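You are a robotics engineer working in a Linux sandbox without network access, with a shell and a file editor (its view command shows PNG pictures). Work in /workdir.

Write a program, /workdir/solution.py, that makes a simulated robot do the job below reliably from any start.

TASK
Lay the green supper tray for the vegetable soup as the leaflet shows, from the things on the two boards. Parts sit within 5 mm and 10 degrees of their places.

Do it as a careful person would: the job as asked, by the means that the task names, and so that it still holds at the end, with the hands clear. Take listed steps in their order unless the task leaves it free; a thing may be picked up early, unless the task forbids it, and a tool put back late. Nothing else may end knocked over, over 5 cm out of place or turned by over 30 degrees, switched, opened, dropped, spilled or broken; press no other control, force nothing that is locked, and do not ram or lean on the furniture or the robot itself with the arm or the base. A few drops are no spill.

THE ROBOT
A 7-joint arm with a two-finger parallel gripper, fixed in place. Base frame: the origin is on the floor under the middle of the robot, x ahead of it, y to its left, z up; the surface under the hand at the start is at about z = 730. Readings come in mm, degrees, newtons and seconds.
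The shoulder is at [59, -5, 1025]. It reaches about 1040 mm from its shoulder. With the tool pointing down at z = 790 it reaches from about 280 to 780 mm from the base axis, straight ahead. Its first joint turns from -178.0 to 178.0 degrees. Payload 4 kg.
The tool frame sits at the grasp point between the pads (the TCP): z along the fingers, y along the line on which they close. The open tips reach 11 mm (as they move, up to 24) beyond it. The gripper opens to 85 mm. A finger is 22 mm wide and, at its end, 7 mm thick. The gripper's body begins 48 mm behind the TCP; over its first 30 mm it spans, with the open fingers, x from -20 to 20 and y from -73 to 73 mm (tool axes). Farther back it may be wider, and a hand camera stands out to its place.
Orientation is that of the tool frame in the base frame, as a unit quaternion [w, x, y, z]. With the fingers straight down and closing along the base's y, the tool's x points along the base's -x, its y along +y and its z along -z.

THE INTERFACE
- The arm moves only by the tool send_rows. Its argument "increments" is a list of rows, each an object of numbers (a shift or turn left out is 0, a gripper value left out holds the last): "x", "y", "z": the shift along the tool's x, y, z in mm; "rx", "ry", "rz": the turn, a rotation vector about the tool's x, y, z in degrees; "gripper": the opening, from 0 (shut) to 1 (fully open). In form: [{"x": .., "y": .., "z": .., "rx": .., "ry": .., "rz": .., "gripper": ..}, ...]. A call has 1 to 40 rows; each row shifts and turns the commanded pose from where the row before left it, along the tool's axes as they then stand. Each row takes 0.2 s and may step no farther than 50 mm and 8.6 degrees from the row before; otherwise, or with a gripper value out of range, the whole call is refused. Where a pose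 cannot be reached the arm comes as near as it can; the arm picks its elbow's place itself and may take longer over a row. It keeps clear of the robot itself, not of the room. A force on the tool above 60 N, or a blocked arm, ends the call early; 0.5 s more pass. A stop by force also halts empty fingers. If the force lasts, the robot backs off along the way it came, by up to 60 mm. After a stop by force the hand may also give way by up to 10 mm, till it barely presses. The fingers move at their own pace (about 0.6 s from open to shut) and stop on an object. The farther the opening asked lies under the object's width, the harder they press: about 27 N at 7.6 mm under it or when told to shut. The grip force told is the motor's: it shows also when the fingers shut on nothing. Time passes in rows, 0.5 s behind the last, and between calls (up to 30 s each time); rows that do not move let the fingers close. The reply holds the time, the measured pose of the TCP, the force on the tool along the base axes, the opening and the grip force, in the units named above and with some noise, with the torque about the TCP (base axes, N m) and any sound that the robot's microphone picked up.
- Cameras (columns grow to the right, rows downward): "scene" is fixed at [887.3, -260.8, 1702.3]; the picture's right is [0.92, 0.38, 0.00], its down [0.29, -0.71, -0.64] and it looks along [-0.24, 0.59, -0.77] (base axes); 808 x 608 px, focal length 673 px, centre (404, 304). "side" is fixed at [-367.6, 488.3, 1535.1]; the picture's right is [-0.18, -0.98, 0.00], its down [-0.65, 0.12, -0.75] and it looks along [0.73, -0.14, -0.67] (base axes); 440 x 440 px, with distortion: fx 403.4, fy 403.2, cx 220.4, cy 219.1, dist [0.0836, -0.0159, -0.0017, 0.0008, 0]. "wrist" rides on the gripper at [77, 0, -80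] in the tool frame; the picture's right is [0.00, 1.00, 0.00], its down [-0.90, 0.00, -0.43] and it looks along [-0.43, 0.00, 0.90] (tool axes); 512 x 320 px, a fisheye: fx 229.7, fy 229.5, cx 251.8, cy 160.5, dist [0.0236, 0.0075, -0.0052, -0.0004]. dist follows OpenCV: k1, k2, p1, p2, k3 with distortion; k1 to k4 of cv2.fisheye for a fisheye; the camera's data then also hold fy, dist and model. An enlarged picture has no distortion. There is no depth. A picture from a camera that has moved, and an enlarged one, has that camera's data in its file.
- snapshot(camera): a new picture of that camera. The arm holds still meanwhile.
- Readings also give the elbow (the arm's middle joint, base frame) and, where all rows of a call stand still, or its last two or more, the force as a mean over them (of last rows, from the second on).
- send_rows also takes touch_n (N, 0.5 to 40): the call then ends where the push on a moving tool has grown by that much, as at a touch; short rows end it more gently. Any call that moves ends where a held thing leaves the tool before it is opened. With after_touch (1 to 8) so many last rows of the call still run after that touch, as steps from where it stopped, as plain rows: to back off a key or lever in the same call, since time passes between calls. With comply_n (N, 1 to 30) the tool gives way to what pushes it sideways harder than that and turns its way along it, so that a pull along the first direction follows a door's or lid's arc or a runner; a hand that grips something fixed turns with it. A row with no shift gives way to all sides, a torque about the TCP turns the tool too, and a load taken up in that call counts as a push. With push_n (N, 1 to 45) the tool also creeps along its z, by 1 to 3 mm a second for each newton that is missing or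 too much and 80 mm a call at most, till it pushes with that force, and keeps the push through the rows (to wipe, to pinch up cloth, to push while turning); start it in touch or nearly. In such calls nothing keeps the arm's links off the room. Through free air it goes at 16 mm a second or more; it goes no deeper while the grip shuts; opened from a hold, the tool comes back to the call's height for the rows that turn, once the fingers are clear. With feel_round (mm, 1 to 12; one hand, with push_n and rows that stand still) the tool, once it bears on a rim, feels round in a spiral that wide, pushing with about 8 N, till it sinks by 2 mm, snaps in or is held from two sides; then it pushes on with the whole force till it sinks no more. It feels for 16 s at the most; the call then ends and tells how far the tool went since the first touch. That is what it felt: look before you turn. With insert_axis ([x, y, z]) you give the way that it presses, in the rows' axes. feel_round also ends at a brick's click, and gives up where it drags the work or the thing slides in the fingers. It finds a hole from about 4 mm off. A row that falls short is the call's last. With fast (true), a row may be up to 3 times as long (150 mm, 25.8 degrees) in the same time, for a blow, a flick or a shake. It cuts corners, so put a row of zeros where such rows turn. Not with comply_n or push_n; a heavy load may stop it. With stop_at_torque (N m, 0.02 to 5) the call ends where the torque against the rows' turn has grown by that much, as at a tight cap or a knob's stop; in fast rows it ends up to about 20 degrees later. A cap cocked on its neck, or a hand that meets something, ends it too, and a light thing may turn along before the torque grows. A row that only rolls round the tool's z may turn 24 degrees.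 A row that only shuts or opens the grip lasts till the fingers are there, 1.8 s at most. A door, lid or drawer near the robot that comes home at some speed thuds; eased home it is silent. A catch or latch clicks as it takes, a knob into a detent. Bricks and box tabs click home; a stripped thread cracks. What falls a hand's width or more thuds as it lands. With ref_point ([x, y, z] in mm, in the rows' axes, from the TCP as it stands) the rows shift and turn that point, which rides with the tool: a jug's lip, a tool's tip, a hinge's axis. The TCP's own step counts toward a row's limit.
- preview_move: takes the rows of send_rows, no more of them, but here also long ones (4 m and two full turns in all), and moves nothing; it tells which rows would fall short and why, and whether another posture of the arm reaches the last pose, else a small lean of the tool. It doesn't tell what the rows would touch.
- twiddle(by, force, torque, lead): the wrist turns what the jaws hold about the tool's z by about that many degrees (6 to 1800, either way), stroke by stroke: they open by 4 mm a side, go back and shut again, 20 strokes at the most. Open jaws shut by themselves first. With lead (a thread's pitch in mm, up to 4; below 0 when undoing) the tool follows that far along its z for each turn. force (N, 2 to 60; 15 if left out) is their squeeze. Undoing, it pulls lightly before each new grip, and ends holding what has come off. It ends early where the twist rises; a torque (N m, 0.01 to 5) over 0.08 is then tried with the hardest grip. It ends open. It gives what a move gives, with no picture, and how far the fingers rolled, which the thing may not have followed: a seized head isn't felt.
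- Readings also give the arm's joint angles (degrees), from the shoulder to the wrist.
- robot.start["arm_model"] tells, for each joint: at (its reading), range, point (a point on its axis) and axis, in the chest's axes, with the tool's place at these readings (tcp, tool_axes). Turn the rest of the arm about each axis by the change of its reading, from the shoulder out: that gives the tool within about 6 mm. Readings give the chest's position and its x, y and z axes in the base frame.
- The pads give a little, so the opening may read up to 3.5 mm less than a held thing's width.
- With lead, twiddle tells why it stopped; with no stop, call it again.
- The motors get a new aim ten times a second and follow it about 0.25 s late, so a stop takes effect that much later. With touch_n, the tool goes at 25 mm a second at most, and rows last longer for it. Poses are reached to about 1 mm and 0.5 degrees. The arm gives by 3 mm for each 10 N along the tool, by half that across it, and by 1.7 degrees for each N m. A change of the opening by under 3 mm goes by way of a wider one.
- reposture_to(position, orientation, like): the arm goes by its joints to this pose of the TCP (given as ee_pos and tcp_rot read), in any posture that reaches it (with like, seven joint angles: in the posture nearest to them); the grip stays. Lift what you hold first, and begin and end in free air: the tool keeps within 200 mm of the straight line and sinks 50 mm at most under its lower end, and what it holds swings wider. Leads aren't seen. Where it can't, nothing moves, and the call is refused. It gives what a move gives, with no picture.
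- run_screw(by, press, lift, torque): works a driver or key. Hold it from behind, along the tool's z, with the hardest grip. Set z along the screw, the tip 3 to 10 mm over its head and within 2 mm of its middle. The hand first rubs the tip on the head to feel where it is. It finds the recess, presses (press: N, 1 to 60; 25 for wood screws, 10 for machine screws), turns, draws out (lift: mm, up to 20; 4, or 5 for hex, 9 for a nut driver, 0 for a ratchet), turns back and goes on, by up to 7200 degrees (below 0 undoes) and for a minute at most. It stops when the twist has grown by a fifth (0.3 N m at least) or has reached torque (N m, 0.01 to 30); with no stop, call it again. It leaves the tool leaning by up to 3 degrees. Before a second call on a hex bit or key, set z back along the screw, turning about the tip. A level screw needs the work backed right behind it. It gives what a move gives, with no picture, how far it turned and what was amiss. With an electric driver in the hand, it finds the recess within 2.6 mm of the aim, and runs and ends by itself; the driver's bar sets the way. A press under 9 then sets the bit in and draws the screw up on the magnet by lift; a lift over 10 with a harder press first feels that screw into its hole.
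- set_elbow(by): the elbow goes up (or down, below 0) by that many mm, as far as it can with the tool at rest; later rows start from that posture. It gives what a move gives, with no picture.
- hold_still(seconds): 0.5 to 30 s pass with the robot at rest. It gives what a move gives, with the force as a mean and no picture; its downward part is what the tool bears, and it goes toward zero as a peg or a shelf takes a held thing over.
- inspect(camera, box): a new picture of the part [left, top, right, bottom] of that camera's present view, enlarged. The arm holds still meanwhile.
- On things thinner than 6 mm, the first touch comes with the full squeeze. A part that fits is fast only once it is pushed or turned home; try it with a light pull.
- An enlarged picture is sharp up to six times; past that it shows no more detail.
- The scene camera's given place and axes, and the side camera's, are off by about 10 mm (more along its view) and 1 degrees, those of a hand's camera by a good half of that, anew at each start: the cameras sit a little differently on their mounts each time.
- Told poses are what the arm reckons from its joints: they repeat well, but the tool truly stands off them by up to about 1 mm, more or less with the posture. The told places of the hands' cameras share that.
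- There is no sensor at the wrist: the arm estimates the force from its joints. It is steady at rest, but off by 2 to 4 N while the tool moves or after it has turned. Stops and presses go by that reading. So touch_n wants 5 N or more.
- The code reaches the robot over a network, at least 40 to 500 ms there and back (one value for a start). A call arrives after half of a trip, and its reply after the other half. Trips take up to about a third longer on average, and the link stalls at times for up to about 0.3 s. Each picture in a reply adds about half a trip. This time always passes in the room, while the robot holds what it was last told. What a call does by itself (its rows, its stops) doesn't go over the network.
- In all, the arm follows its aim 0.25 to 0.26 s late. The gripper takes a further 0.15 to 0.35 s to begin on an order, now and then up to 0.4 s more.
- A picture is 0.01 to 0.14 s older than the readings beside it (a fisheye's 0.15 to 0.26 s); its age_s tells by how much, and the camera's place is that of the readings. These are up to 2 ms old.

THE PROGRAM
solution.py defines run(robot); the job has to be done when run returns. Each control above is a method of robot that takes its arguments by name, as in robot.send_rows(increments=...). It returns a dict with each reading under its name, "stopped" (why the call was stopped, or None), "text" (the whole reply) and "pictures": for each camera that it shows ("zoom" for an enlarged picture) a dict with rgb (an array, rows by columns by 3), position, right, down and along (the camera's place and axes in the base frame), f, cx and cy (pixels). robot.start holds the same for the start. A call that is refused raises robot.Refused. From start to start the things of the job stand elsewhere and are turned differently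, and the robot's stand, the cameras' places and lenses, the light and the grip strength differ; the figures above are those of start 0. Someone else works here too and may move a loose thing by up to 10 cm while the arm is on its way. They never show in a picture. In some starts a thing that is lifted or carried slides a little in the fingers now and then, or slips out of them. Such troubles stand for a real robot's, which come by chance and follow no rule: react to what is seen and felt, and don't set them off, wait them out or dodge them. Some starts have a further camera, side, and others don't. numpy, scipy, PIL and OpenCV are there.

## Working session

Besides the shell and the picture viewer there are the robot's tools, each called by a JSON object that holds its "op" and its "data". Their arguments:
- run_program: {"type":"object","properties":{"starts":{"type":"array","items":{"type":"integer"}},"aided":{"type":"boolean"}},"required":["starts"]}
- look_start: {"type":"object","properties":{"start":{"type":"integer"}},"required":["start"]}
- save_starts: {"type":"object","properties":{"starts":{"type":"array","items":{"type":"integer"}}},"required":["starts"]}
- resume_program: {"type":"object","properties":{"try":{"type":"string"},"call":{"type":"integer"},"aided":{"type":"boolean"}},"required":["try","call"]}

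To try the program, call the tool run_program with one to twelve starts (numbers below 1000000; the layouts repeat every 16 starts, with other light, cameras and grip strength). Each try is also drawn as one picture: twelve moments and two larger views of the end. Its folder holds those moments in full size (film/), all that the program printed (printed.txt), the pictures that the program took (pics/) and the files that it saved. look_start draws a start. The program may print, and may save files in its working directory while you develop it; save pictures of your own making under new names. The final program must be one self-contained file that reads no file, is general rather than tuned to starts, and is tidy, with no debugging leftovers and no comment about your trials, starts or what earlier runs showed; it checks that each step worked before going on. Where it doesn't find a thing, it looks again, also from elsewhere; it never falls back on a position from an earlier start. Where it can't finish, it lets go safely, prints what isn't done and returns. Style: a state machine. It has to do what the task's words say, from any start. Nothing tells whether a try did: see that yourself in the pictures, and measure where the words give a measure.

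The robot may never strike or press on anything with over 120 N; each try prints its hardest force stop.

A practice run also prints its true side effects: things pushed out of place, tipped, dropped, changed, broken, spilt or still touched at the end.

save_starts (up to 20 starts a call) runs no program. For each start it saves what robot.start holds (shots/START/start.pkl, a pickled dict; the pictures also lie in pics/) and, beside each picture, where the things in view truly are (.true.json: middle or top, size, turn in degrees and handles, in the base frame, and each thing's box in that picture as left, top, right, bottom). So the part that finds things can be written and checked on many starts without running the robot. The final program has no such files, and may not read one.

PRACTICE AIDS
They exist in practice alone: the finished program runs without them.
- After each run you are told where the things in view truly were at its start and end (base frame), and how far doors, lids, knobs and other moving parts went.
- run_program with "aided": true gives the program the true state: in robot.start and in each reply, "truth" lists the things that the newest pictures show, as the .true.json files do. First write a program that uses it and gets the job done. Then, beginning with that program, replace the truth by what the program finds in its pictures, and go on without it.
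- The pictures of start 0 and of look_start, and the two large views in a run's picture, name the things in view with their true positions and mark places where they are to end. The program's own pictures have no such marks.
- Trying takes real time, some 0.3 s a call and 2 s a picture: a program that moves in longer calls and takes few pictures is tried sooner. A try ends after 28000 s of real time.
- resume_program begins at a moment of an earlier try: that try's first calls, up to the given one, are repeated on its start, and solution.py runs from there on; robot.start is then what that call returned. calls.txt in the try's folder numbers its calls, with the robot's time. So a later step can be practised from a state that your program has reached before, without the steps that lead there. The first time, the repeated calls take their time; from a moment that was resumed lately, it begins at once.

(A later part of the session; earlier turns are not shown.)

```bash
cd /workdir && cat src/f_*.py src/g_*.py src/h_*.py
```

```text
# ---------------------------------------------------------------- what is known of the table

STRIP_DEPTH, STRIP_LENGTH, BOARD_OFFSET = 165.0, 545.0, 340.0
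SETTLED = (1.5, 1.5, 0.4, 0.3, 0.3, 1.5)
SHIFTED = (4.0, 4.0, 0.7, 1.0, 1.0, 4.0)
LOOSE = (3.0, 3.0, 3.0, 4.0, 4.0, 4.0)
ROUGH = (6.0, 6.0, 4.0, 6.0, 6.0, 6.0)


class Relief:
    """The height of things over the table, in a square round a point."""

    BANDS = np.r_[0:16:1, 16:64:2, 64:148:4]

    def __init__(self, things, centre, half, cell, table_z):
        self.corner, self.cell = np.array([centre[0] - half, centre[1] - half, table_z]), cell
        self.heights = np.zeros((int(2 * half / cell) + 1,) * 2, np.float32)
        for thing in things:
            i, j, z = self.cells(apply(thing.pose, thing.solid.cloud))
            np.maximum.at(self.heights, (i, j), z)
        self.heights[[0, -1]] = self.heights[:, [0, -1]] = 0
        self.heights = cv2.morphologyEx(self.heights, cv2.MORPH_CLOSE, np.ones((3, 3)))

    def cells(self, points):
        local = points - self.corner
        i, j = np.moveaxis(np.rint(local[..., :2] / self.cell).astype(int).clip(0, len(self.heights) - 1), -1, 0)
        return i, j, local[..., 2].astype(np.float32)

    def widen(self, margin):
        size = 2 * round(margin / self.cell) + 1
        self.heights = cv2.dilate(self.heights, cv2.getStructuringElement(cv2.MORPH_ELLIPSE, (size, size)))

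    def depth(self, points):
        """How far points lie under the relief."""
        i, j, z = self.cells(points)
        return self.heights[i, j] - z

    def distances(self):
        return np.array([cv2.distanceTransform((self.heights < band + 0.5).astype(np.uint8), cv2.DIST_L2, 5)
                         for band in self.BANDS]).clip(0, 100) * self.cell

    def room(self, points):
        """The level distance of points from anything higher than they are; their depth, negated, when inside."""
        i, j, z = self.cells(points)
        band = np.searchsorted(self.BANDS, z).clip(0, len(self.BANDS) - 1)
        depth = self.heights[i, j] - z
        return np.where(depth > 0, -depth, self.distances[band, i, j] - self.cell / 2)


class Table:
    """Where the things stand, as far as pictures have shown."""

    def __init__(self, height):
        self.z = height
        self.tray, self.boards, self.parts = supper_things()
        self.things = [self.tray, *self.boards, *self.parts]
        self.strip = None

    def known(self, *but):
        return [thing for thing in self.things if thing.pose is not None and thing not in but]

    def relief(self, centre, half, cell, *but):
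        near = [thing for thing in self.known(*but)
                if abs(thing.centre - centre)[:2].max() < half + thing.solid.radius]
        return Relief(near, centre, half, cell, self.z)

    def slanted(self, azimuth, slant):
        """A downward direction that leans towards an azimuth of the strip."""
        return self.strip[:3, :3] @ heading(azimuth) * np.tan(np.radians(slant)) - UP

    def outskirts(self, points):
        """How far points lie beyond the strip of tray and boards, and how high other things may stand there."""
        x, y, _ = np.moveaxis(apply(inverse(self.strip), points), -1, 0)
        beyond = np.maximum(y - STRIP_DEPTH, np.minimum(abs(x) - STRIP_LENGTH, y + 60))
        return beyond, self.z + (beyond > 0) * (65 + 0.4 * beyond + 1.4 * (y - 290).clip(0)).clip(0, 320)

    def fit(self, thing, guess, views, spread, pivot=None):
        """Fits a thing to the six views that show it best."""
        centre = apply(guess, thing.solid.centre)
        ball = centre + thing.solid.radius * grid(*[(-0.4, 0, 0.4)] * 3)
        bodies = [(other.solid, other.pose) for other in self.known(thing)
                  if np.linalg.norm(other.centre - centre) < 300]

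        def worth(view):
            shown = view.shows(view.project(ball)) & ~hidden(ball, view.pose, view.bodies)
            return shown.mean() * view.scale_at(centre) ** 0.5 * (1.5 if view.camera.on_hand else 1.0)

        return fit(thing.solid, guess, sorted(views, key=worth)[-6:], bodies, spread, pivot)

    def levelled(self, thing, pose):
        """A pose set upright, at the nearest height at which the thing may rest there."""
        point = pose[:3, 3]
        if not thing.support:
            level = self.z
        elif thing.support.pose is not None and np.hypot(*(thing.seat[:3, 3] - point)[:2]) < 20:
            level = thing.seat[2, 3]
        elif (abs(apply(inverse(self.tray.pose), point)) < self.tray.solid.high)[:2].all():
            level = self.z + TRAY_FLOOR
        else:
            level = self.z + BOARD_TOP * (point[2] > self.z + BOARD_TOP / 2)
        return flat(*point[:2], level, bearing(pose[:3, 0]))

    def fit_resting(self, thing, guess, views, spread):
        """Fits a thing, and takes it to rest level unless the pictures say otherwise."""
        free = self.fit(thing, guess, views, spread)
        if free.merit < SURE / 3:
            return free
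        starts = [free.pose]
        if thing.offset_between(free.pose, guess)[0] > 4:
            free = self.fit(thing, free.pose, views, LOOSE)
            starts = [free.pose, guess]
        rests = [self.fit(thing, self.levelled(thing, pose), views, SETTLED) for pose in starts if tilt_of(pose) < 20]
        resting = max(rests, key=lambda sighting: sighting.merit, default=free)
        needed = 0 if not thing.support else 0.7 if free.seen < 1.7 or self.riders(thing) else 0.88
        return resting if resting.merit > needed * free.merit else free

    def crowds(self, thing, pose):
        """Whether a thing at this pose would stand where another of its sort is known to be."""
        points = apply(pose, thing.solid.cloud[::40])
        for other in self.known(thing):
            depths = other.solid.depth(apply(inverse(other.pose), points))
            if other.name == thing.name and (depths > 1).mean() > 0.1:
                return True
            if bool(other.support) == bool(thing.support) and other.support is not thing and np.median(depths) > -4:
                return True
        return False

    def search(self, thing, views, region, half, fallen=False):
        """The best sighting of a thing in a region, or in its own seat."""
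        levels = (0,) if not thing.support else (4, 20) if fallen else (4,)
        attitudes = thing.attitudes(thing.rests + thing.tilts if fallen else [UPRIGHT])
        taken = [other.pose for other in self.known(thing) if other.name == thing.name]
        guesses = proposals(thing.solid, attitudes, views, region, half, levels, taken)
        count = 4 if not thing.support else 14 if fallen else 8
        guesses = [guess for guess in guesses[:40] if not self.crowds(thing, guess)][:count]
        end_for_end = frame(thing.solid.centre, (0, 180, 0)) @ frame(-thing.solid.centre)
        guesses += [guess @ end_for_end for guess in guesses if tilt_of(guess) > 45]
        sightings = [self.fit_resting(thing, guess, views, ROUGH) for guess in guesses]
        if thing.support and thing.support.pose is not None:
            sightings.append(self.fit_resting(thing, thing.seat, views, LOOSE))
        sightings = [one for one in sightings if one.seen > 0.6 and not self.crowds(thing, one.pose)]
        return max(sightings, key=lambda one: one.merit * min(one.seen, 3) ** 0.3, default=Sighting(region))

    def resting_places(self, part, rest):
        """For each heading of a part that rests in one way, a roomy place within easy reach on each board."""
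        places = []
        for board in [board for board in self.boards if board.pose is not None]:
            relief = self.relief(board.centre, 260, 3, part)
            spots = board.pose @ frame(grid(range(-90, 91, 30), range(-60, 61, 30), [BOARD_TOP]))
            for attitude in part.attitudes([rest], 45):
                outline = apply(spots @ attitude, part.solid.cloud[::30]) * (1, 1, 0) + (self.z + BOARD_TOP + 3) * UP
                room = relief.room(outline).min(1)
                choice = np.argmax(room.clip(0, 70) - abs(np.hypot(*spots[:, :2, 3].T) - 550) / 10)
                if room[choice] > 8:
                    places.append(spots[choice] @ attitude)
        return places

    def riders(self, thing):
        """The parts that stand on a thing at about their places, and those that stand on them."""
        seated = [part for part in self.known() if part.support is thing and thing.pose is not None
                  and difference(part.pose, part.seat)[0] < 12]
        return [rider for part in seated for rider in (part, *self.riders(part))]

    def carry(self, thing, pose):
        """Gives a thing a new pose; what stands on it goes along."""
        for rider in self.riders(thing):
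            rider.pose = pose @ inverse(thing.pose) @ rider.pose
        thing.pose = pose

    def put(self, thing, pose):
        """Notes where a thing was seen, turned as much like before as its looks allow."""
        self.carry(thing, thing.nearest_turn(pose, self.strip if thing.pose is None else thing.pose))

    def spot_tray(self, views):
        """Lays the strip roughly on the tray, its y away from the robot; returns whether the views show a tray."""
        attitudes = self.tray.attitudes([UPRIGHT])
        guesses = proposals(self.tray.solid, attitudes, views, flat(400, 0, self.z), (400, 700), (0,), cell=10)
        if guesses:
            self.strip = self.tray.nearest_turn(guesses[0], flat(0, 0, 0, bearing(guesses[0][:3, 3]) - 90))
        return bool(guesses)

    def take_stock(self, views):
        """Finds the tray, the boards and the parts in views of the whole strip."""
        for thing in self.things:
            thing.pose = None
        if not self.find(self.tray, views, flat(*self.strip[:2, 3], self.z), (140, 140)):
            return False
        self.strip = flat(*self.tray.centre[:2], self.z, bearing(self.tray.pose[:3, 0]))
        if all([self.find(board, views, self.strip @ flat(side * BOARD_OFFSET, 0), (140, 140))
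                for board, side in zip(self.boards, (-1, 1))]):
            left, right = (board.centre for board in self.boards)
            self.strip = flat(*(left + self.tray.centre + right)[:2] / 3, self.z, bearing(right - left))
        for part in self.parts:
            self.find(part, views, self.strip @ flat(0, 50), (600, 240))
        return True

    def find(self, thing, views, region, half, fallen=False):
        """Notes where a thing most likely is; returns whether anything like it was seen."""
        sighting = self.search(thing, views, region, half, fallen)
        if sighting.merit > FAINT:
            self.put(thing, sighting.pose)
        return sighting.merit > FAINT

    def track(self, thing, views):
        """Brings a thing's pose up to date; returns whether the views show it, however faintly under its riders."""
        sighting = self.fit_resting(thing, thing.pose, views, LOOSE)
        shown = sighting.merit > thing.least_merit * (0.6 if self.riders(thing) else 1)
        if sighting.merit < 1.5 * SURE:
            other = self.search(thing, views, flat(*thing.centre[:2], self.z), (130, 130), fallen=True)
            if other.merit > max(thing.least_merit, 1.25 * sighting.merit):
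                sighting, shown = other, True
        if shown:
            self.put(thing, sighting.pose)
        return shown

    def is_gone(self, thing, views, slack=3.0):
        """Whether views that ought to show a thing do not; follows it where it has moved by more than slack."""
        sighting = self.fit(thing, thing.pose, views, SETTLED)
        in_doubt = sighting.merit < SURE or thing.offset_between(sighting.pose, thing.pose)[0] > slack
        return sighting.seen > 0.6 and in_doubt and not self.track(thing, views)

    def watch(self, views, centre, radius, *but):
        """Follows the things round a point that have moved, as far as the views show."""
        for thing in self.known(*but, *self.boards):
            if np.linalg.norm(thing.centre - centre) < radius:
                self.is_gone(thing, views)


# ---------------------------------------------------------------- the arm

UPPER_ARM, FOREARM, WRIST_TO_TCP = 420.8, 314.4, 309.5


class Posture(typing.NamedTuple):
    """The distance from shoulder to wrist, the angles of the last three joints, and the elbow's place."""
    stretch: np.ndarray
    twist: np.ndarray
    bend: np.ndarray
    roll: np.ndarray
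    elbow: np.ndarray


class Arm:
    """Moves the tool to absolute poses and keeps the latest readings."""

    def __init__(self, robot):
        self.robot = robot
        self.shoulder = np.add(robot.start["chest position"], robot.start["arm_model"]["point"][1])
        self.note(robot.start)
        self.aim = self.tool.copy()

    def note(self, reading):
        self.reading = reading
        w, x, y, z = reading["tcp_rot"]
        self.tool = frame(reading["ee_pos"], Rotation.from_quat([x, y, z, w]).as_rotvec(degrees=True))
        self.gap = float(np.clip(reading["finger_gap"], 0, FULL_GAP))
        self.elbow = np.array(reading["elbow"], float)
        self.roll = reading["joint angles"][6]

    def bodies(self, camera):
        """The parts of the robot that may stand in a camera's way."""
        if camera.on_hand:
            return [(fingers_solid(round(self.gap)), self.tool)]
        wrist = apply(self.tool, (0, 0, -WRIST_TO_TCP))
        links = boxes_solid([bar(self.shoulder, self.elbow, 50, 50), bar(self.elbow, wrist, 50, 50)])
        return [(hand_solid(round(self.gap)), self.tool), (links, np.eye(4))]

    def posture(self, poses):
        """The arm's posture at tool poses, with the elbow at its highest."""
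        line = poses[..., :3, 3] - WRIST_TO_TCP * poses[..., :3, 2] - self.shoulder
        stretch, way = np.linalg.norm(line, axis=-1, keepdims=True), unit(line)
        along = (UPPER_ARM ** 2 - FOREARM ** 2 + stretch ** 2) / (2 * stretch)
        elbow = along * way + np.sqrt(np.maximum(UPPER_ARM ** 2 - along ** 2, 0)) * unit(UP - way[..., 2:] * way)
        forearm = ((line - elbow)[..., None] * poses[..., :3, :3]).sum(-2)
        twist = angle_between(np.cross(elbow, line), np.cross(line - elbow, poses[..., :3, 2]))
        return Posture(stretch[..., 0], twist, angle_between(forearm, UP), bearing(forearm), self.shoulder + elbow)

    def strain(self, poses):
        """Zero for an easy pose, one at the edge of what the arm can do."""
        stretch, twist, bend, roll, _ = self.posture(poses)
        return np.max([(stretch - 670) / 50, (400 - stretch) / 70, (twist - 105) / 40, (40 - bend) / 22,
                       (bend - 95) / 15, (abs(roll) - 120) / 35], axis=0).clip(0)

    def is_wound(self):
        """Whether the wrist has flipped over, or a joint has wound up nearly to its end."""
        _, _, swivel, _, twist, bend, roll = self.reading["joint angles"]
        return bend < 0 or abs(swivel) > 70 or abs(twist) > 155 or abs(roll) > 170

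    def path(self, start, goal, step):
        """Poses from a start to a goal, turning the way that the wrist's roll allows."""
        sweep = wrap(bearing(goal[:3, 3] - self.shoulder) - bearing(start[:3, 3] - self.shoulder))
        roll = self.posture(start).roll
        if difference(start, self.tool)[1] < 10 and abs(self.roll) > 120:
            roll = self.roll + wrap(roll - self.roll)
        return np.array([start] + line_of_poses(start, goal, step, self.posture(goal).roll - roll + sweep))

    def follow(self, poses, gap=None, **options):
        """Sends the tool through poses; returns why it stopped on the way, or None."""
        for first in range(0, len(poses), 40):
            line = [self.aim] + poses[first:first + 40]
            rows = []
            for before, after in zip(line, line[1:]):
                change = inverse(before) @ after
                row = dict(zip(("x", "y", "z", "rx", "ry", "rz"), map(float, [*change[:3, 3], *rotation_of(change)])))
                rows.append(row if gap is None else dict(row, gripper=float(np.clip(gap / FULL_GAP, 0, 1))))
            self.note(self.robot.send_rows(increments=rows, **options))
            distance, angle = difference(line[-1], self.tool)
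            if self.reading["stopped"] or distance > 8 or angle > 4:
                self.aim = self.tool.copy()
                return self.reading["stopped"] or "fell short"
            self.aim = line[-1]
            self.trust_reading(0.25)
        return None

    def trust_reading(self, share):
        error = inverse(self.aim) @ self.tool
        self.aim = self.aim @ frame(share * error[:3, 3], share * rotation_of(error))

    def move(self, goal, step=40.0, **options):
        return self.follow(line_of_poses(self.aim, goal, step), **options)

    def rise_to(self, height):
        self.move(raised(self.aim, max(height - self.aim[2, 3], 0)))

    def settle(self, goal, within=0.6):
        """Moves to a pose and works off what the joints' friction leaves of the way."""
        for attempt in range(4):
            stopped = self.move(goal)
            if stopped or np.linalg.norm((self.tool - goal)[:2, 3]) < within * (1 + attempt / 4):
                return stopped
            self.trust_reading(0.4)
        return None

    def is_at(self, pose, within=4.5):
        distance, angle = difference(self.tool, pose)
        return distance < within and angle < 4

    def set_gap(self, gap):
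        self.follow([self.aim] * 2, gap)

    def raise_elbow(self):
        """Brings the elbow back up where it has drifted to one side."""
        sag = self.posture(self.tool).elbow[2] - self.elbow[2]
        if sag > 20:
            self.note(self.robot.set_elbow(by=float(min(sag, 300))))

    def unwind(self, point):
        """Goes by the joints to the plainest posture with the tool at a point, pointing down."""
        yaw = float(bearing(point - self.shoulder))
        x, y, z, w = Rotation.from_matrix(tool_pose(point, yaw)[:3, :3]).as_quat().tolist()
        with contextlib.suppress(self.robot.Refused):
            self.note(self.robot.reposture_to(position=point.tolist(), orientation=[w, x, y, z],
                                              like=[yaw, 17, 0, 90, 0, 73, 0]))
            self.aim = self.tool.copy()


# ---------------------------------------------------------------- looking

SIGHT = unit([-0.24, 0.0, 0.97])
ATTITUDES = np.array([tool_pose((0, 0, 0), yaw, lean)
                      for yaw, *lean in grid(range(0, 360, 15), range(-30, 31, 10), range(-40, 51, 10))])


class Eyes:
    """Takes enlarged pictures, and finds tool poses from which the hand's camera sees a point well."""

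    def __init__(self, robot, arm):
        self.robot, self.arm = robot, arm
        cameras = [Camera(name, picture, arm.tool) for name, picture in robot.start["pictures"].items()]
        self.wrist = next(camera for camera in cameras if camera.on_hand)
        self.fixed = [camera for camera in cameras if not camera.on_hand]

    def picture(self, camera, box):
        picture = self.robot.inspect(camera=camera.name, box=box)["pictures"]["zoom"]
        return View(picture, camera, self.arm.tool, self.arm.bodies(camera))

    def zoom(self, camera, centre, radius):
        box = camera.box(centre, radius, self.arm.tool)
        return [self.picture(camera, box)] if box else []

    def blocked(self, camera, centre, radius):
        """The share of a level patch that the arm hides from a fixed camera."""
        patch = centre + radius * grid(np.linspace(-0.7, 0.7, 7), np.linspace(-0.7, 0.7, 7), [0])
        return hidden(patch, camera.pose(self.arm.tool), self.arm.bodies(camera)).mean()

    def look(self, centre, radius):
        """Views of a ball from the hand's camera and from each fixed one that the arm leaves a fair sight."""
        clear = [camera for camera in self.fixed if self.blocked(camera, centre, radius) < 0.6]
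        return [view for camera in (self.wrist, *clear) for view in self.zoom(camera, centre, radius)]

    def glance(self):
        """Wide views from all cameras."""
        ahead = apply(self.wrist.pose(self.arm.tool), (0, -60, 300))
        return self.zoom(self.wrist, ahead, 270) + [self.picture(camera, [0, 0, *camera.size.tolist()])
                                                    for camera in self.fixed]

    def vantage(self, table, target, distance, direction, roll):
        """An easy, safe tool pose that looks at a target in about that direction and with about that wrist roll."""
        poses = ATTITUDES.copy()
        sights = poses[:, :3, :3] @ SIGHT
        poses[:, :3, 3] = target - distance * sights - poses[:, :3, :3] @ self.wrist.mount[:3, 3]
        points = apply(poses, hand_points(FULL_GAP)[0][::30]), apply(poses, hand_points(FULL_GAP)[1][::30])
        points = np.concatenate(points, axis=1)
        lack = (np.maximum(table.outskirts(points)[1] + 20, table.z + HEADROOM) - points[..., 2]).max(1).clip(0)
        poses[:, :3, 3] -= (lack / -np.minimum(sights[:, 2], -0.3))[:, None] * sights
        costs = angle_between(sights, direction) / 10 + abs(self.arm.posture(poses).roll - roll) / 40
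        costs += 4 * self.arm.strain(poses) ** 2 + lack / 30 + (180 - tilt_of(poses)) / 60
        return poses[costs.argmin()]
```

```bash
cd /workdir && cat src/i_*.py src/j_*.py
```

```text
# ---------------------------------------------------------------- planning

HEADROOM, CLEARANCE, HOVER = 150.0, 26.0, 14.0
AWKWARD, REGRIP, HOPELESS = 14.0, 5.0, 30.0
DETOURS = grid([0, -45, 45, -90, 90], [0, -35, 35])


class Plan(typing.NamedTuple):
    """How to hold a part, the turn about its axis with which it is set down, and where, if not in its seat."""
    grip: Grip
    turn: np.ndarray
    cost: float
    aside: np.ndarray = None


def strain_cost(strain):
    return 4 * strain ** 2 + 20 * (strain - 1).clip(0)


def hindrance(arm, table, relief, tools, gap, run_up):
    """How awkward it is for the arm, and how tight for the hand, to come to each of the tool poses."""
    ways = tools[:, None] @ frame(grid([0], [0], np.linspace(-run_up, 0, 4)))
    strain = np.max([arm.strain(tools), arm.strain(raised(tools, 100)), arm.strain(raised(ways[:, 0], 50))], axis=0)
    costs = strain_cost(strain) + ((180 - tilt_of(tools) - 55).clip(0) / 10) ** 2
    easy = costs < HOPELESS
    fingers, rest = hand_points(round(gap))
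    fingers, rest = apply(ways[easy], fingers), apply(ways[easy][:, ::3], rest) - 4 * UP
    costs[easy] += ((5 - relief.room(fingers).min((1, 2))).clip(0) / 2.5) ** 2
    costs[easy] += ((14 - relief.room(rest).min((1, 2))).clip(0) / 6) ** 2
    costs[easy] += (table.outskirts(rest[:, :, ::5])[1] - rest[:, :, ::5, 2]).max((1, 2)).clip(0) / 15
    return costs


def choose_grip(arm, table, part, start, goal, failed=(), limit=np.inf):
    """The grip that best suits a part's start, its goal and the way between, avoiding tool poses that have failed."""
    reliefs = [table.relief(pose[:3, 3], 300, 1.5, part) for pose in (start, goal)]
    turns, best = part.turns, Plan(part.grips[0], np.eye(4), limit)
    swings = angle_between((start @ turns)[:, None, :3, 0], (goal @ turns)[:, :3, 0]) if part.period else 0
    for grip in part.grips:
        if grip.cost >= best.cost:
            continue
        picks, places = start @ turns @ grip.pose, goal @ turns @ grip.hanging
        costs = grip.cost + hindrance(arm, table, reliefs[0], picks, grip.opening, grip.run_up)[:, None]
        rolls = arm.posture(picks).roll[:, None]
        costs += abs(rolls - arm.roll) / 400
        for tool in failed:
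            costs += 3 * (angle_between(picks[:, :3, :3].swapaxes(1, 2), tool[:3, :3].T).max(1) < 20)[:, None]
        if costs.min() >= best.cost:
            continue
        costs = costs + hindrance(arm, table, reliefs[1], places, grip.release, grip.run_up)
        costs += abs(rolls - arm.posture(places).roll) / 90 * (0.3 + (180 - tilt_of(places)) / 30)
        costs += np.maximum(swings - 90, 0) / 20
        for i, j in zip(*np.unravel_index(costs.argsort(axis=None)[:40], costs.shape)):
            if costs[i, j] >= best.cost:
                break
            cost = costs[i, j] + strain_cost(arm.strain(raised(arm.path(picks[i], places[j], 80), 50)).max())
            if cost < best.cost:
                turned = grip._replace(pose=turns[i] @ grip.pose, hanging=turns[i] @ grip.hanging)
                best = Plan(turned, turns[j] @ inverse(turns[i]), cost)
    return best


def make_plan(arm, table, part, failed, due):
    """Plans for a part's seat, or for a place to rest it: if it is not due, or if gripping it anew is easier."""
    best = choose_grip(arm, table, part, part.pose, part.seat, failed)
    best = best if due else best._replace(cost=np.inf)
    total, stages = best.cost, [(0.0, part.seat)]
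    for rest in part.rests:
        if best.cost < AWKWARD:
            break
        targets = sorted(stages, key=lambda stage: stage[0])[:3]
        for place in table.resting_places(part, rest):
            onward = min(total, 3 * HOPELESS)
            for cost, goal in targets:
                onward = REGRIP + cost + choose_grip(arm, table, part, place, goal, limit=onward - cost - REGRIP).cost
            stages.append((onward, place))
            plan = choose_grip(arm, table, part, part.pose, place, failed, total - onward)
            if plan.cost < total - onward:
                best, total = plan._replace(aside=place), plan.cost + onward
    return best


def high_road(arm, table, goal):
    """A line of poses on which the empty hand passes over everything, ending above a goal."""
    line = arm.path(arm.aim, goal, 40)
    points = apply(line, np.concatenate(hand_points(round(arm.gap)))[::2])
    ceiling = np.maximum(table.outskirts(points)[1] + 16, table.z + HEADROOM)
    heights = line[:, 2, 3] + (ceiling - points[..., 2]).max(1).clip(0)
    line[:, 2, 3] = np.minimum(np.maximum.accumulate(heights), np.maximum.accumulate(heights[::-1])[::-1])
    return line


def low_road(arm, table, goal, load):
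    """A line of poses that keeps a load low over the table and goes round tall things, ending above a goal."""
    straight = arm.path(arm.aim, goal, 20)
    body = np.r_[np.concatenate(hand_points(round(arm.gap)))[::2],
                 apply(inverse(arm.tool) @ load.pose, load.solid.cloud[::15])]
    way = (straight[-1] - straight[0])[:3, 3]
    relief = table.relief(straight[:, :3, 3].mean(0), abs(way).max() / 2 + 400, 4, load)
    relief.widen(16)
    rows = np.arange(len(straight))
    waves = np.sin(np.pi * np.outer(rows / rows[-1], (1, 2))) * min(np.hypot(*way[:2]) / 300, 1)

    def detour(sizes):
        line = frame(np.outer(waves @ sizes, unit(np.cross(UP, way)))) @ straight
        points = apply(line, body)
        lack = np.maximum(table.outskirts(points)[1] - points[..., 2], relief.depth(points)).max(1) + CLEARANCE
        heights = ndimage.maximum_filter1d(line[:, 2, 3] + lack.clip(0), 3)
        line[:, 2, 3] = (heights - 18 * abs(rows - rows[:, None])).max(1)
        brink = np.mean((-apply(inverse(table.strip), line[:, :3, 3])[:, 1]).clip(0) ** 2) / 130
        return line[:, 2, 3].mean() + brink + abs(sizes).sum() / 12 + 8 * strain_cost(arm.strain(line).max()), line

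    return min(map(detour, DETOURS), key=lambda choice: choice[0])[1]


def route(arm, table, goal, load=None):
    """Rows for the arm that end above a goal; load is the part in the hand."""
    line = low_road(arm, table, goal, load) if load else high_road(arm, table, goal)
    step = 30 if load else 48
    return [pose for start, end in zip([arm.aim, *line], line) for pose in line_of_poses(start, end, step)]


# ---------------------------------------------------------------- the job

TABLE_HEIGHT = 730.0
TRIES = 8
ALLOWED = np.array([4.5, 9.0])
SNUG, SLID = (0.8, 0.5, 0.8, 0.5, 0.6, 0.4), (6.0, 0.8, 6.0, 1.0, 10.0, 1.0)
NUDGES = np.array([(0, 0, 0), (0, 0, 0), (1.4, 0, 0), (-1.4, 0, 0), (0, 1.4, 0), (0, -1.4, 0)])

# The bearings from which the hand looks for the tray, one after another; None is where it stands.
OUTLOOKS = (None, 45, -45, 0)
# Place on the strip, distance, azimuth and slant of the view, and the wrist's roll.
SURVEY_STOPS = [((0, 0), 400, 90, 10, 115), ((360, 40), 400, 0, 25, 70), ((360, 40), 400, 110, 28, 0),
                ((360, 40), 380, 200, 12, -50), ((0, 0), 260, 180, 30, -110), ((-370, 30), 380, 180, 25, -60),
                ((-370, 30), 380, 60, 20, 30)]
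CHECK_STOPS = [(0, 0, None), (90, 20, 40), (200, 20, -40), (320, 20, 0)]

State = enum.Enum("State", "SURVEY CHOOSE SEARCH INSPECT APPROACH GRASP LIFT CARRY ALIGN LOWER RELEASE VERIFY "
                           "PUT_BACK LOST REVIEW GIVE_UP END")


class Job:
    """The state machine: each state is a method that does one step, checks it and names the next state."""

    def __init__(self, robot):
        self.robot = robot
        self.arm = Arm(robot)
        self.eyes = Eyes(robot, self.arm)
        self.table = Table(TABLE_HEIGHT)
        self.tries = collections.Counter()
        self.failed_grips = collections.defaultdict(list)
        self.part = self.due = self.sought = self.plan = self.gripped = self.held = self.origin = None
        self.outlooks, self.views, self.trouble = list(OUTLOOKS), [], ""

    def run(self):
        state = State.SURVEY
        while state is not State.END:
            try:
                state = getattr(self, state.name.lower())()
            except self.robot.Refused as refusal:
                state = State.END if state is State.GIVE_UP else self.fail(f"a call was refused ({refusal})")
            if state is not State.END and self.lost_hold():
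                state = State.LOST
        undone = [part.name for part in self.table.parts if not part.laid]
        print(f"Not done, as {self.trouble}: {', '.join(undone)}." if undone else "The tray is laid.")

    # ---- helpers

    @property
    def goal(self):
        return self.part.seat if self.plan.aside is None else self.plan.aside

    def fail(self, trouble):
        self.trouble = trouble
        return State.GIVE_UP

    def seek(self, thing):
        self.sought = thing
        return State.SEARCH

    def may_try(self, *step, most=TRIES):
        self.tries[step] += 1
        return self.tries[step] <= most

    def lost_hold(self):
        """Lets a held part's pose follow the tool; returns whether the fingers have lost it."""
        if self.held is None:
            return False
        self.part.pose = self.arm.tool @ self.held
        return self.arm.gap < 1.2 or "left the tool" in (self.arm.reading["stopped"] or "")

    def pass_over(self, goal, gap=None):
        """Goes over everything on the way until the tool is above a pose; returns whether it got there."""
        for _ in range(3):
            if self.held is None and self.table.strip is not None and self.arm.is_wound():
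                self.arm.rise_to(self.table.z + 300)
                self.arm.unwind(apply(self.table.strip, (0, -50, 300)))
            poses = route(self.arm, self.table, goal, self.part if self.held is not None else None)
            self.arm.follow(poses, gap)
            if self.lost_hold() or self.arm.reading["stopped"]:
                return False
            self.arm.raise_elbow()
            if self.arm.is_at(poses[-1], within=8):
                return True
        return False

    def travel(self, goal, gap):
        """Takes the empty hand to a pose from above; returns whether it got there."""
        if not self.pass_over(goal, gap):
            return False
        return self.arm.is_at(goal, within=8) or not self.arm.move(goal, step=25)

    def visit(self, target, distance, direction=-UP, roll=None):
        """Takes the open hand to where its camera sees a target."""
        roll = np.clip(self.arm.roll, -100, 100) if roll is None else roll
        self.travel(self.eyes.vantage(self.table, target, distance, direction, roll), FULL_GAP)

    def sweep(self, stops, radius):
        """Views from the hand at each stop, and from the fixed cameras whenever the arm leaves them a better sight."""
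        views, least_blocked = [], collections.defaultdict(lambda: 0.45)
        side = -1 if self.arm.roll * stops[0][-1] < 0 else 1
        targets = {place: apply(self.table.strip, (*place, 0)) for place, *_ in stops}
        for place, distance, azimuth, slant, roll in stops:
            self.visit(targets[place], distance, self.table.slanted(azimuth, slant), side * roll)
            views += self.eyes.zoom(self.eyes.wrist, targets[place], radius)
            for camera in self.eyes.fixed:
                for spot, target in targets.items():
                    blocked = self.eyes.blocked(camera, target, radius)
                    if blocked < least_blocked[camera, spot] - 0.15:
                        least_blocked[camera, spot] = blocked
                        views += self.eyes.zoom(camera, target, 0.9 * radius)
        return views

    def withdraw(self, gap):
        """Opens the fingers and draws them back the way they came."""
        self.held = None
        self.arm.set_gap(gap)
        self.arm.move(self.arm.aim @ frame((0, 0, -self.plan.grip.run_up)), step=10)

    def goal_tool(self, height=0.0):
        """The tool's pose that brings the held part to a height above its goal, nudged where it has missed."""
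        nudge = NUDGES[self.tries["miss", self.part] % len(NUDGES)]
        return raised(self.goal @ self.plan.turn @ inverse(self.held) @ frame(nudge), height)

    def measure_hold(self, views):
        """Finds how the part lies in the fingers, as gripped or slid; returns whether the views show it there."""
        tool, part = self.arm.tool, self.part
        pads = tool @ frame((0, 0, tip_reach(self.plan.grip.width) - 8))
        expected = tool @ self.gripped
        best = self.table.fit(part, expected, views, SNUG, pads)
        shifts = [np.eye(4)]
        if best.merit < 1.5 * SURE:
            downhill = -UP @ tool[:3, :3] * (1, 0, 1)
            shifts += [frame(15 * downhill), frame(turn=(0, -25, 0)), frame(turn=(0, 25, 0))]
        for shift in shifts:
            other = self.table.fit(part, pads @ shift @ inverse(pads) @ expected, views, SLID, pads)
            if other.merit > max(1.2 * best.merit, FAINT):
                best, self.gripped = other, inverse(tool) @ other.pose
        if best.merit > FAINT:
            self.held, part.pose = inverse(tool) @ best.pose, best.pose
        return best.merit > FAINT

    def sits(self, part):
        """Whether a part is in its place; one that is newly set down gets more of the tolerance with each try."""
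        share = 1 if part.laid else min(0.4 + 0.15 * self.tries["release", part], 1)
        return bool((part.offset_between(part.pose, part.seat) < share * ALLOWED).all())

    def check(self, parts, least):
        """Measures the tray and parts on it from side after side till all sit well; returns a thing that is unseen."""
        table, views, missing = self.table, [], None
        for count, (azimuth, slant, roll) in enumerate(CHECK_STOPS, 1):
            self.visit(table.tray.centre, 320, table.slanted(azimuth, slant), roll)
            views += self.eyes.look(table.tray.centre, 200)
            missing = next((thing for thing in (table.tray, *parts) if not table.track(thing, views)), None)
            if count >= least and not missing and all(map(self.sits, parts)):
                break
        table.watch(views, table.tray.centre, 170, table.tray, *parts)
        return missing

    # ---- states

    def survey(self):
        """Finds the tray, corrects the cameras on the cloth, and finds everything on the boards."""
        if not self.outlooks:
            return self.fail("the tray was not found")
        outlook = self.outlooks.pop(0)
        if outlook is not None:
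            self.arm.rise_to(self.table.z + 300)
            self.arm.unwind(400 * heading(outlook) + (self.table.z + 300) * UP)
        if not self.table.spot_tray(self.eyes.glance()):
            return State.SURVEY
        views = self.sweep(SURVEY_STOPS, 270)
        height, scatter = calibrate(views, self.table.strip[:3, 3], TABLE_HEIGHT)
        if scatter > 0.6:
            return State.SURVEY
        self.table.z = height
        return State.CHOOSE if self.table.take_stock(views) else State.SURVEY

    def choose(self):
        """Picks the first part of the leaflet that is not in its place; whatever stands on it is set aside first."""
        for part in self.table.parts:
            if part.pose is None:
                return self.seek(part)
        for part in self.table.parts:
            part.laid = self.sits(part)
        self.due = next((part for part in self.table.parts if not part.laid), None)
        if not self.due:
            return State.REVIEW
        self.part = [self.due, *self.table.riders(self.due)][-1]
        return State.INSPECT

    def search(self):
        """Looks for a thing from several sides round its last place, and then over the whole strip."""
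        thing = self.sought
        if not self.may_try("search", thing, most=5):
            return self.fail(f"the {thing.name} was not found within reach")
        areas = [(SURVEY_STOPS, self.table.strip @ flat(0, 50), (640, 280))]
        if thing.pose is not None:
            place = tuple(apply(inverse(self.table.strip), thing.centre)[:2])
            turn = 50 * self.tries["search", thing]
            stops = [(place, 340, turn + 120 * k, 22, 70 - 70 * k) for k in range(3)]
            areas.insert(0, (stops, flat(*thing.centre[:2], self.table.z), (190, 190)))
        thing.least_merit *= 0.88
        for stops, region, half in areas:
            views = self.sweep(stops, 230)
            sighting = self.table.search(thing, views, region, half, fallen=True)
            if sighting.merit > (thing.least_merit if stops is not SURVEY_STOPS else FAINT):
                self.table.put(thing, sighting.pose)
                self.table.watch(views, thing.centre, 250, thing)
                self.sought = None
                return State.CHOOSE
        return State.SEARCH

    def inspect(self):
        """Looks at the part and its neighbours from above, and plans the grip."""
        part, table = self.part, self.table
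        if not self.may_try("inspect", part):
            return self.fail(f"the {part.name} could not be put in its place")
        before = part.centre
        tool = part.pose @ make_plan(self.arm, table, part, self.failed_grips[part], part is self.due).grip.pose
        self.visit(before, 280, tool[:3, :3] @ SIGHT, self.arm.posture(tool).roll)
        self.views = self.eyes.look(before, 170)
        if not table.track(part, self.views):
            return self.seek(part)
        table.watch(self.views, part.centre, 220, part)
        if np.linalg.norm(part.centre - before) > 40:
            return State.INSPECT
        self.plan = make_plan(self.arm, table, part, self.failed_grips[part], part is self.due)
        return State.APPROACH if self.plan.cost < HOPELESS else self.seek(part)

    def approach(self):
        """Brings the open fingers before the part and makes sure from close by that it is still there."""
        part, grip = self.part, self.plan.grip
        if not self.travel(part.pose @ grip.pose @ frame((0, 0, -grip.run_up)), grip.opening):
            self.failed_grips[part].append(part.pose @ grip.pose)
            return State.INSPECT
        views = self.eyes.zoom(self.eyes.wrist, part.centre, part.solid.radius + 25)
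        glimpse = self.table.fit(part, part.pose, views, SHIFTED)
        if glimpse.merit < FAINT or part.offset_between(glimpse.pose, part.pose)[0] > 6:
            return State.INSPECT
        self.table.put(part, self.table.fit_resting(part, part.pose, views + self.views, LOOSE).pose)
        return State.GRASP

    def grasp(self):
        """Goes in gently, shuts the fingers and checks that they hold the part's width."""
        part, grip = self.part, self.plan.grip
        self.origin = part.pose @ grip.pose
        if not self.arm.settle(self.origin @ frame((0, 0, -grip.run_up)), within=0.9):
            self.arm.move(self.origin, step=5, touch_n=8)
        if self.arm.is_at(self.origin):
            self.arm.set_gap(0)
            if max(grip.width - 5, 1.5) < self.arm.gap < grip.width + 5:
                self.gripped = self.held = inverse(grip.hanging)
                return State.LIFT
        self.failed_grips[part].append(self.origin)
        self.withdraw(grip.opening)
        return State.INSPECT

    def lift(self):
        """Lifts the part a little and looks whether it hangs in the fingers as it should."""
        part, grip = self.part, self.plan.grip
        if self.arm.move(raised(self.arm.aim, part.sunk + CLEARANCE), step=8) or self.lost_hold():
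            return State.PUT_BACK
        if not self.measure_hold(self.eyes.look(part.centre, part.solid.radius + 40)):
            return State.PUT_BACK
        slid = part.offset_between(self.held, inverse(grip.hanging))[0] > 10
        return State.PUT_BACK if slid and self.may_try("grip anew", part, most=2) else State.CARRY

    def carry(self):
        """Takes the part to above its goal."""
        return State.ALIGN if self.pass_over(self.goal_tool(self.part.sunk + HOVER)) else State.PUT_BACK

    def align(self):
        """Measures the held part and what it is to stand on in the same pictures, and lines them up."""
        part, grip, table = self.part, self.plan.grip, self.table
        on_tray = part.support is table.tray
        between = (part.centre + apply(self.goal, part.solid.centre)) / 2
        views = self.eyes.look(between, (170 if on_tray else 85) + abs(part.centre - between)[2])
        if not self.may_try("align", part, most=4 * TRIES) or not self.measure_hold(views):
            return State.PUT_BACK
        if self.plan.aside is None and table.is_gone(part.support, views, slack=3 if on_tray else 0):
            self.sought = part.support
            return State.PUT_BACK
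        relief = table.relief(self.goal[:3, 3], 300, 1.5, part)
        if hindrance(self.arm, table, relief, self.goal_tool()[None], grip.release, grip.run_up)[0] > HOPELESS:
            return State.PUT_BACK
        hover = self.goal_tool(part.sunk + HOVER)
        height = max(self.arm.tool[2, 3] - hover[2, 3], 0)
        distance, angle = difference(self.arm.tool, raised(hover, height))
        if distance > 25:
            return State.CARRY
        if height > 4:
            if not self.arm.move(raised(hover, height)) and self.arm.move(hover, step=5, touch_n=8):
                self.arm.move(raised(self.arm.aim, HOVER), step=8)
            return State.ALIGN
        return State.ALIGN if self.arm.settle(hover) or distance > 7 or angle > 6 else State.LOWER

    def lower(self):
        """Sets the part down by touch, and checks by the height that it has gone in."""
        self.arm.move(self.goal_tool(-6), step=3, touch_n=6)
        if self.arm.tool[2, 3] - self.goal_tool()[2, 3] < 6:
            return State.RELEASE
        self.arm.move(self.goal_tool(self.part.sunk + HOVER), step=8)
        self.tries["miss", self.part] += 1
        return State.ALIGN if self.tries["miss", self.part] % 4 else State.PUT_BACK

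    def release(self):
        part = self.part
        self.tries["release", part] += self.plan.aside is None
        self.tries["miss", part] = 0
        self.withdraw(self.plan.grip.release)
        part.pose = part.nearest_turn(part.pose, self.goal)
        return State.VERIFY

    def verify(self):
        """Measures the part against what it stands on, that against the tray, and looks over the other parts."""
        part = self.part
        if self.plan.aside is not None:
            self.visit(part.centre, 280)
            return State.CHOOSE if self.table.track(part, self.eyes.look(part.centre, 170)) else self.seek(part)
        missing = self.check([part] if part.support is self.table.tray else [part.support, part], least=1)
        return self.seek(missing) if missing else State.CHOOSE

    def put_back(self):
        """Sets the part down by touch where it was taken from."""
        over = raised(self.origin, self.part.sunk + CLEARANCE)
        if not self.arm.is_at(over, within=8):
            self.pass_over(over)
        if not self.lost_hold():
            self.arm.move(raised(self.arm.aim, self.origin[2, 3] - 6 - self.arm.aim[2, 3]), step=4, touch_n=7)
        if self.lost_hold():
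            return State.LOST
        if not self.may_try("same grip", self.part, most=1):
            self.failed_grips[self.part].append(self.origin)
        self.withdraw(self.plan.grip.opening)
        return State.SEARCH if self.sought else State.INSPECT

    def lost(self):
        """Lifts the empty fingers clear of a part that has slipped out of them."""
        self.held = None
        self.arm.move(raised(self.arm.aim, 40), step=15)
        return self.seek(self.part)

    def review(self):
        """Looks over the finished tray from several sides, with the hand clear of it."""
        missing = self.check(self.table.parts, least=3)
        if missing:
            missing.laid = False
            return self.seek(missing)
        return State.END if all(map(self.sits, self.table.parts)) else State.CHOOSE

    def give_up(self):
        """Leaves nothing in the fingers, and lifts the hand clear."""
        if self.held is not None:
            self.put_back()
        self.arm.rise_to(self.table.z + 250)
        return State.END


def run(robot):
    Job(robot).run()
```

```bash
cd /workdir && cat dv.py && cat exp/devtail.py && ls runs | tail -30 && cat runs/027_start102/printed.txt | tail -60
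```

```text
from off import *
np.set_printoptions(precision=1,suppress=True,linewidth=200)
class Run:
    def __init__(s,d):
        s.d=glob.glob(f'/workdir/runs/{d}')[0]; s.R=[]
        with open(s.d+'/views.pkl','rb') as f:
            while True:
                try: s.R.append(pickle.load(f))
                except EOFError: break
        s.start=pickle.load(open(s.d+'/start.pkl','rb')); s.arm=Arm(FakeRobot(s.start)); s.cams={n:Camera(n,p,s.arm.tool) for n,p in s.start['pictures'].items()}
        for r in s.R: s.cams[r['cam']].correction=r['corr']; s.cams[r['cam']].white=r['white']
    def view(s,n):
        r=dict(s.R[n]); r['rgb']=np.ascontiguousarray(cv2.imdecode(r['jpg'],1)[:,:,::-1]); a=s.arm; a.tool,a.gap,a.elbow=r['tool'],r['gap'],r['elbow']; a.aim=a.tool; c=s.cams[r['cam']]
        v=View(r,c,r['tool'],a.bodies(c)); v.n=n; return v
    def views(s,*n): return [s.view(k) for k in n]
    def table(s,n):
        r=s.R[n]; tb=Table(r['z']); tb.strip=r['strip']
        for t,p,l in zip(tb.things,r['poses'],r['laid']): t.pose,t.laid=p,l
        return tb
    def show(s,ns,cols=4,size=400,which=None,name='t'):
        ims=[]
        for n in ns:
            v=s.view(n); tb=s.table(n); im=v.rgb.copy(); k=s.R[n]['part']
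            for t in [tb.things[i] for i in (which if which is not None else [k] if k else [])]: im=draw(v,t.solid,t.pose,im=im,n=150)
            cv2.putText(im,f"{n} {s.R[n]['state']}",(5,25),0,.8,(255,255,0),2); ims.append(im)
        save(name,ims,cols,size)


# ======== development tail
import pickle, time, os
LOG = open('log.txt', 'w')
def log(*a): print(*a, file=LOG, flush=True)
np.set_printoptions(precision=1, suppress=True, linewidth=200)
DEV = dict(truth=[], n=0, job=None)
NAMES = {'tray': 'green supper tray', 'saucer': 'yellow saucer', 'bowl': 'yellow bowl', 'spoon': 'yellow spoon', 'toast': 'toast half'}
def true_of(thing):
    c = [t for t in DEV['truth'] if t['name'] == NAMES.get(thing.name, thing.name) and 'centre' in t]
    if not c or thing.pose is None: return ''
    t = min(c, key=lambda t: np.linalg.norm(t['centre'] - thing.centre))
    return f"TRUE err {thing.centre - t['centre']} yaw {wrap(bearing(thing.pose[:3, 0]) - t['yaw'], thing.period or .01):.1f} tilt {t['tilt']}"
_follow = Arm.follow
def follow(s, poses, gap=None, **o):
    st = _follow(s, poses, gap, **o); r = s.reading
    extra = ' / '.join(l for l in r['text'].split('\n') if ':' not in l[:32] and 'joints allow' not in l or l.startswith('sound') or l.startswith('heard'))
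    log('    f', len(poses), f"t{r['time']}", 'z', round(s.tool[2, 3] - 730), 'err', s.tool[:3, 3] - poses[-1][:3, 3], rotation_of(inverse(poses[-1]) @ s.tool), 'F', r['contact_force'], 'gap', r['finger_gap'], 'j', np.round(r['joint angles'][2:]).astype(int)[[0, 2, 3, 4]], o or '', (st or '')[:70], extra[:200])
    return st
Arm.follow = follow
_unwind = Arm.unwind
def unwind(s, p):
    log('    UNWIND from', s.reading['joint angles']); _unwind(s, p); log('    to', s.reading['joint angles'], s.tool[:3, 3] - p)
Arm.unwind = unwind
def picture(s, camera, box):
    r = s.robot.inspect(camera=camera.name, box=box); p = r['pictures']['zoom']
    if 'truth' in r: DEV['truth'] = [t for t in DEV['truth'] if t['name'] not in {u['name'] for u in r['truth']}] + list(r['truth'])
    v = View(p, camera, s.arm.tool, s.arm.bodies(camera)); v.n = DEV['n']; DEV['n'] += 1; j = DEV['job']
    d = {k: p[k] for k in p if k != 'rgb'}
    d.update(jpg=cv2.imencode('.jpg', p['rgb'][:, :, ::-1], [1, 95, cv2.IMWRITE_JPEG_SAMPLING_FACTOR, cv2.IMWRITE_JPEG_SAMPLING_FACTOR_444])[1], cam=camera.name, tool=s.arm.tool, gap=s.arm.gap, elbow=s.arm.elbow, truth=r.get('truth'), state=DEV['state'],
             poses=[t.pose for t in j.table.things], laid=[t.laid for t in j.table.things], z=j.table.z, strip=j.table.strip, corr=camera.correction, white=camera.white, mount=camera.mount, held=j.held, part=j.table.things.index(j.part) if j.part else None)
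    with open('views.pkl', 'ab') as f: pickle.dump(d, f)
    log('    pic', v.n, camera.name)
    return v
Eyes.picture = picture
_fit = Table.fit
def tfit(s, thing, guess, views, spread, pivot=None):
    r = _fit(s, thing, guess, views, spread, pivot)
    if DEV['state'] not in ('survey',) and not DEV.get('quiet'):
        log('      fit', thing.name, spread[0], len(views), f'sup {r.support:.2f} fill {r.fill:.2f} seen {r.seen:.1f}', 'moved', apply(r.pose, thing.solid.centre) - apply(guess, thing.solid.centre), rotation_of(r.pose @ inverse(guess)))
    return r
Table.fit = tfit
_search = Table.search
def tsearch(s, thing, *a, **k):
    DEV['quiet'] = True; r = _search(s, thing, *a, **k); DEV['quiet'] = False
    log('      search', thing.name, f'sup {r.support:.2f} fill {r.fill:.2f} seen {r.seen:.1f}', apply(inverse(s.strip), apply(r.pose, thing.solid.centre)), 'tilt', round(tilt_of(r.pose)))
    return r
Table.search = tsearch
def wrap_state(name):
    f = getattr(Job, name)
    def g(s):
        DEV.update(job=s, state=name); t0 = time.process_time(); log(name.upper(), s.part.name if s.part else '', f"t{s.arm.reading['time']}")
        r = f(s); p = s.part; note = ''
        if name == 'inspect' and r is State.APPROACH:
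            A = p.pose @ s.plan.grip.pose; note = f'cost {s.plan.cost:.1f} lean {180 - tilt_of(A):.0f} strain {s.arm.strain(A):.1f} at {apply(inverse(s.table.strip), p.pose[:3, 3])} tilt {tilt_of(p.pose):.0f} grip {apply(s.plan.grip.pose, (0, 0, tip_reach(s.plan.grip.width)))}' + ('' if s.plan.aside is None else f' ASIDE {apply(inverse(s.table.strip), s.plan.aside[:3, 3])} {tilt_of(s.plan.aside):.0f}')
        if name in ('align', 'lift') and s.held is not None:
            h = p.nearest_turn(s.held, inverse(s.plan.grip.hanging)); g = inverse(s.plan.grip.hanging)
            note = f'hold change {apply(h, p.solid.centre) - apply(g, p.solid.centre)} {rotation_of(h @ inverse(g))} support {true_of(p.support) if name == "align" else ""}'
        if name == 'verify': note = f'offset {np.array(p.offset_between(p.pose, s.goal))} {(inverse(s.goal) @ p.pose)[:3, 3]}'
        if name == 'review': note = ' '.join(str(np.array(q.offset_between(q.pose, q.seat))) for q in s.table.parts)
        if name == 'survey': note = f'z {s.table.z:.1f} ' + ''.join(f'\n   {q.name} {true_of(q)}' for q in s.table.things if true_of(q))
        log('  =>', name, r.name, f'cpu {time.process_time() - t0:.1f}', note, true_of(p) if p and name in ('inspect', 'approach', 'align', 'verify', 'lift') else '')
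        DEV.setdefault('trace', []).append(name)
        return r
    setattr(Job, name, g)
for _s in State:
    if _s is not State.END: wrap_state(_s.name.lower())
def run(robot):
    t0 = time.time(); pickle.dump(robot.start, open('start.pkl', 'wb')); job = Job(robot); job.run()
    print('real', round(time.time() - t0), {k: v for k, v in collections.Counter(DEV['trace']).items() if k in ('survey', 'search', 'inspect', 'grasp', 'put_back', 'lost', 'release', 'review')})
019_start45
019_start46
019_start47
019_start51
020_start48
020_start49
020_start50
020_start52
020_start53
020_start54
020_start55
020_start56
020_start57
020_start58
020_start59
020_start60
021_start101
021_start102
021_start103
021_start104
021_start105
021_start106
021_start107
021_start108
022_start102
023_start103
024_start107
025_start103
026_start102
027_start102
Not done, as the toast rack was not found within reach: toast rack, toast, toast, toast.
real 992 {'search': 10, 'inspect': 16, 'grasp': 7, 'put_back': 2, 'release': 4, 'review': 1}
```

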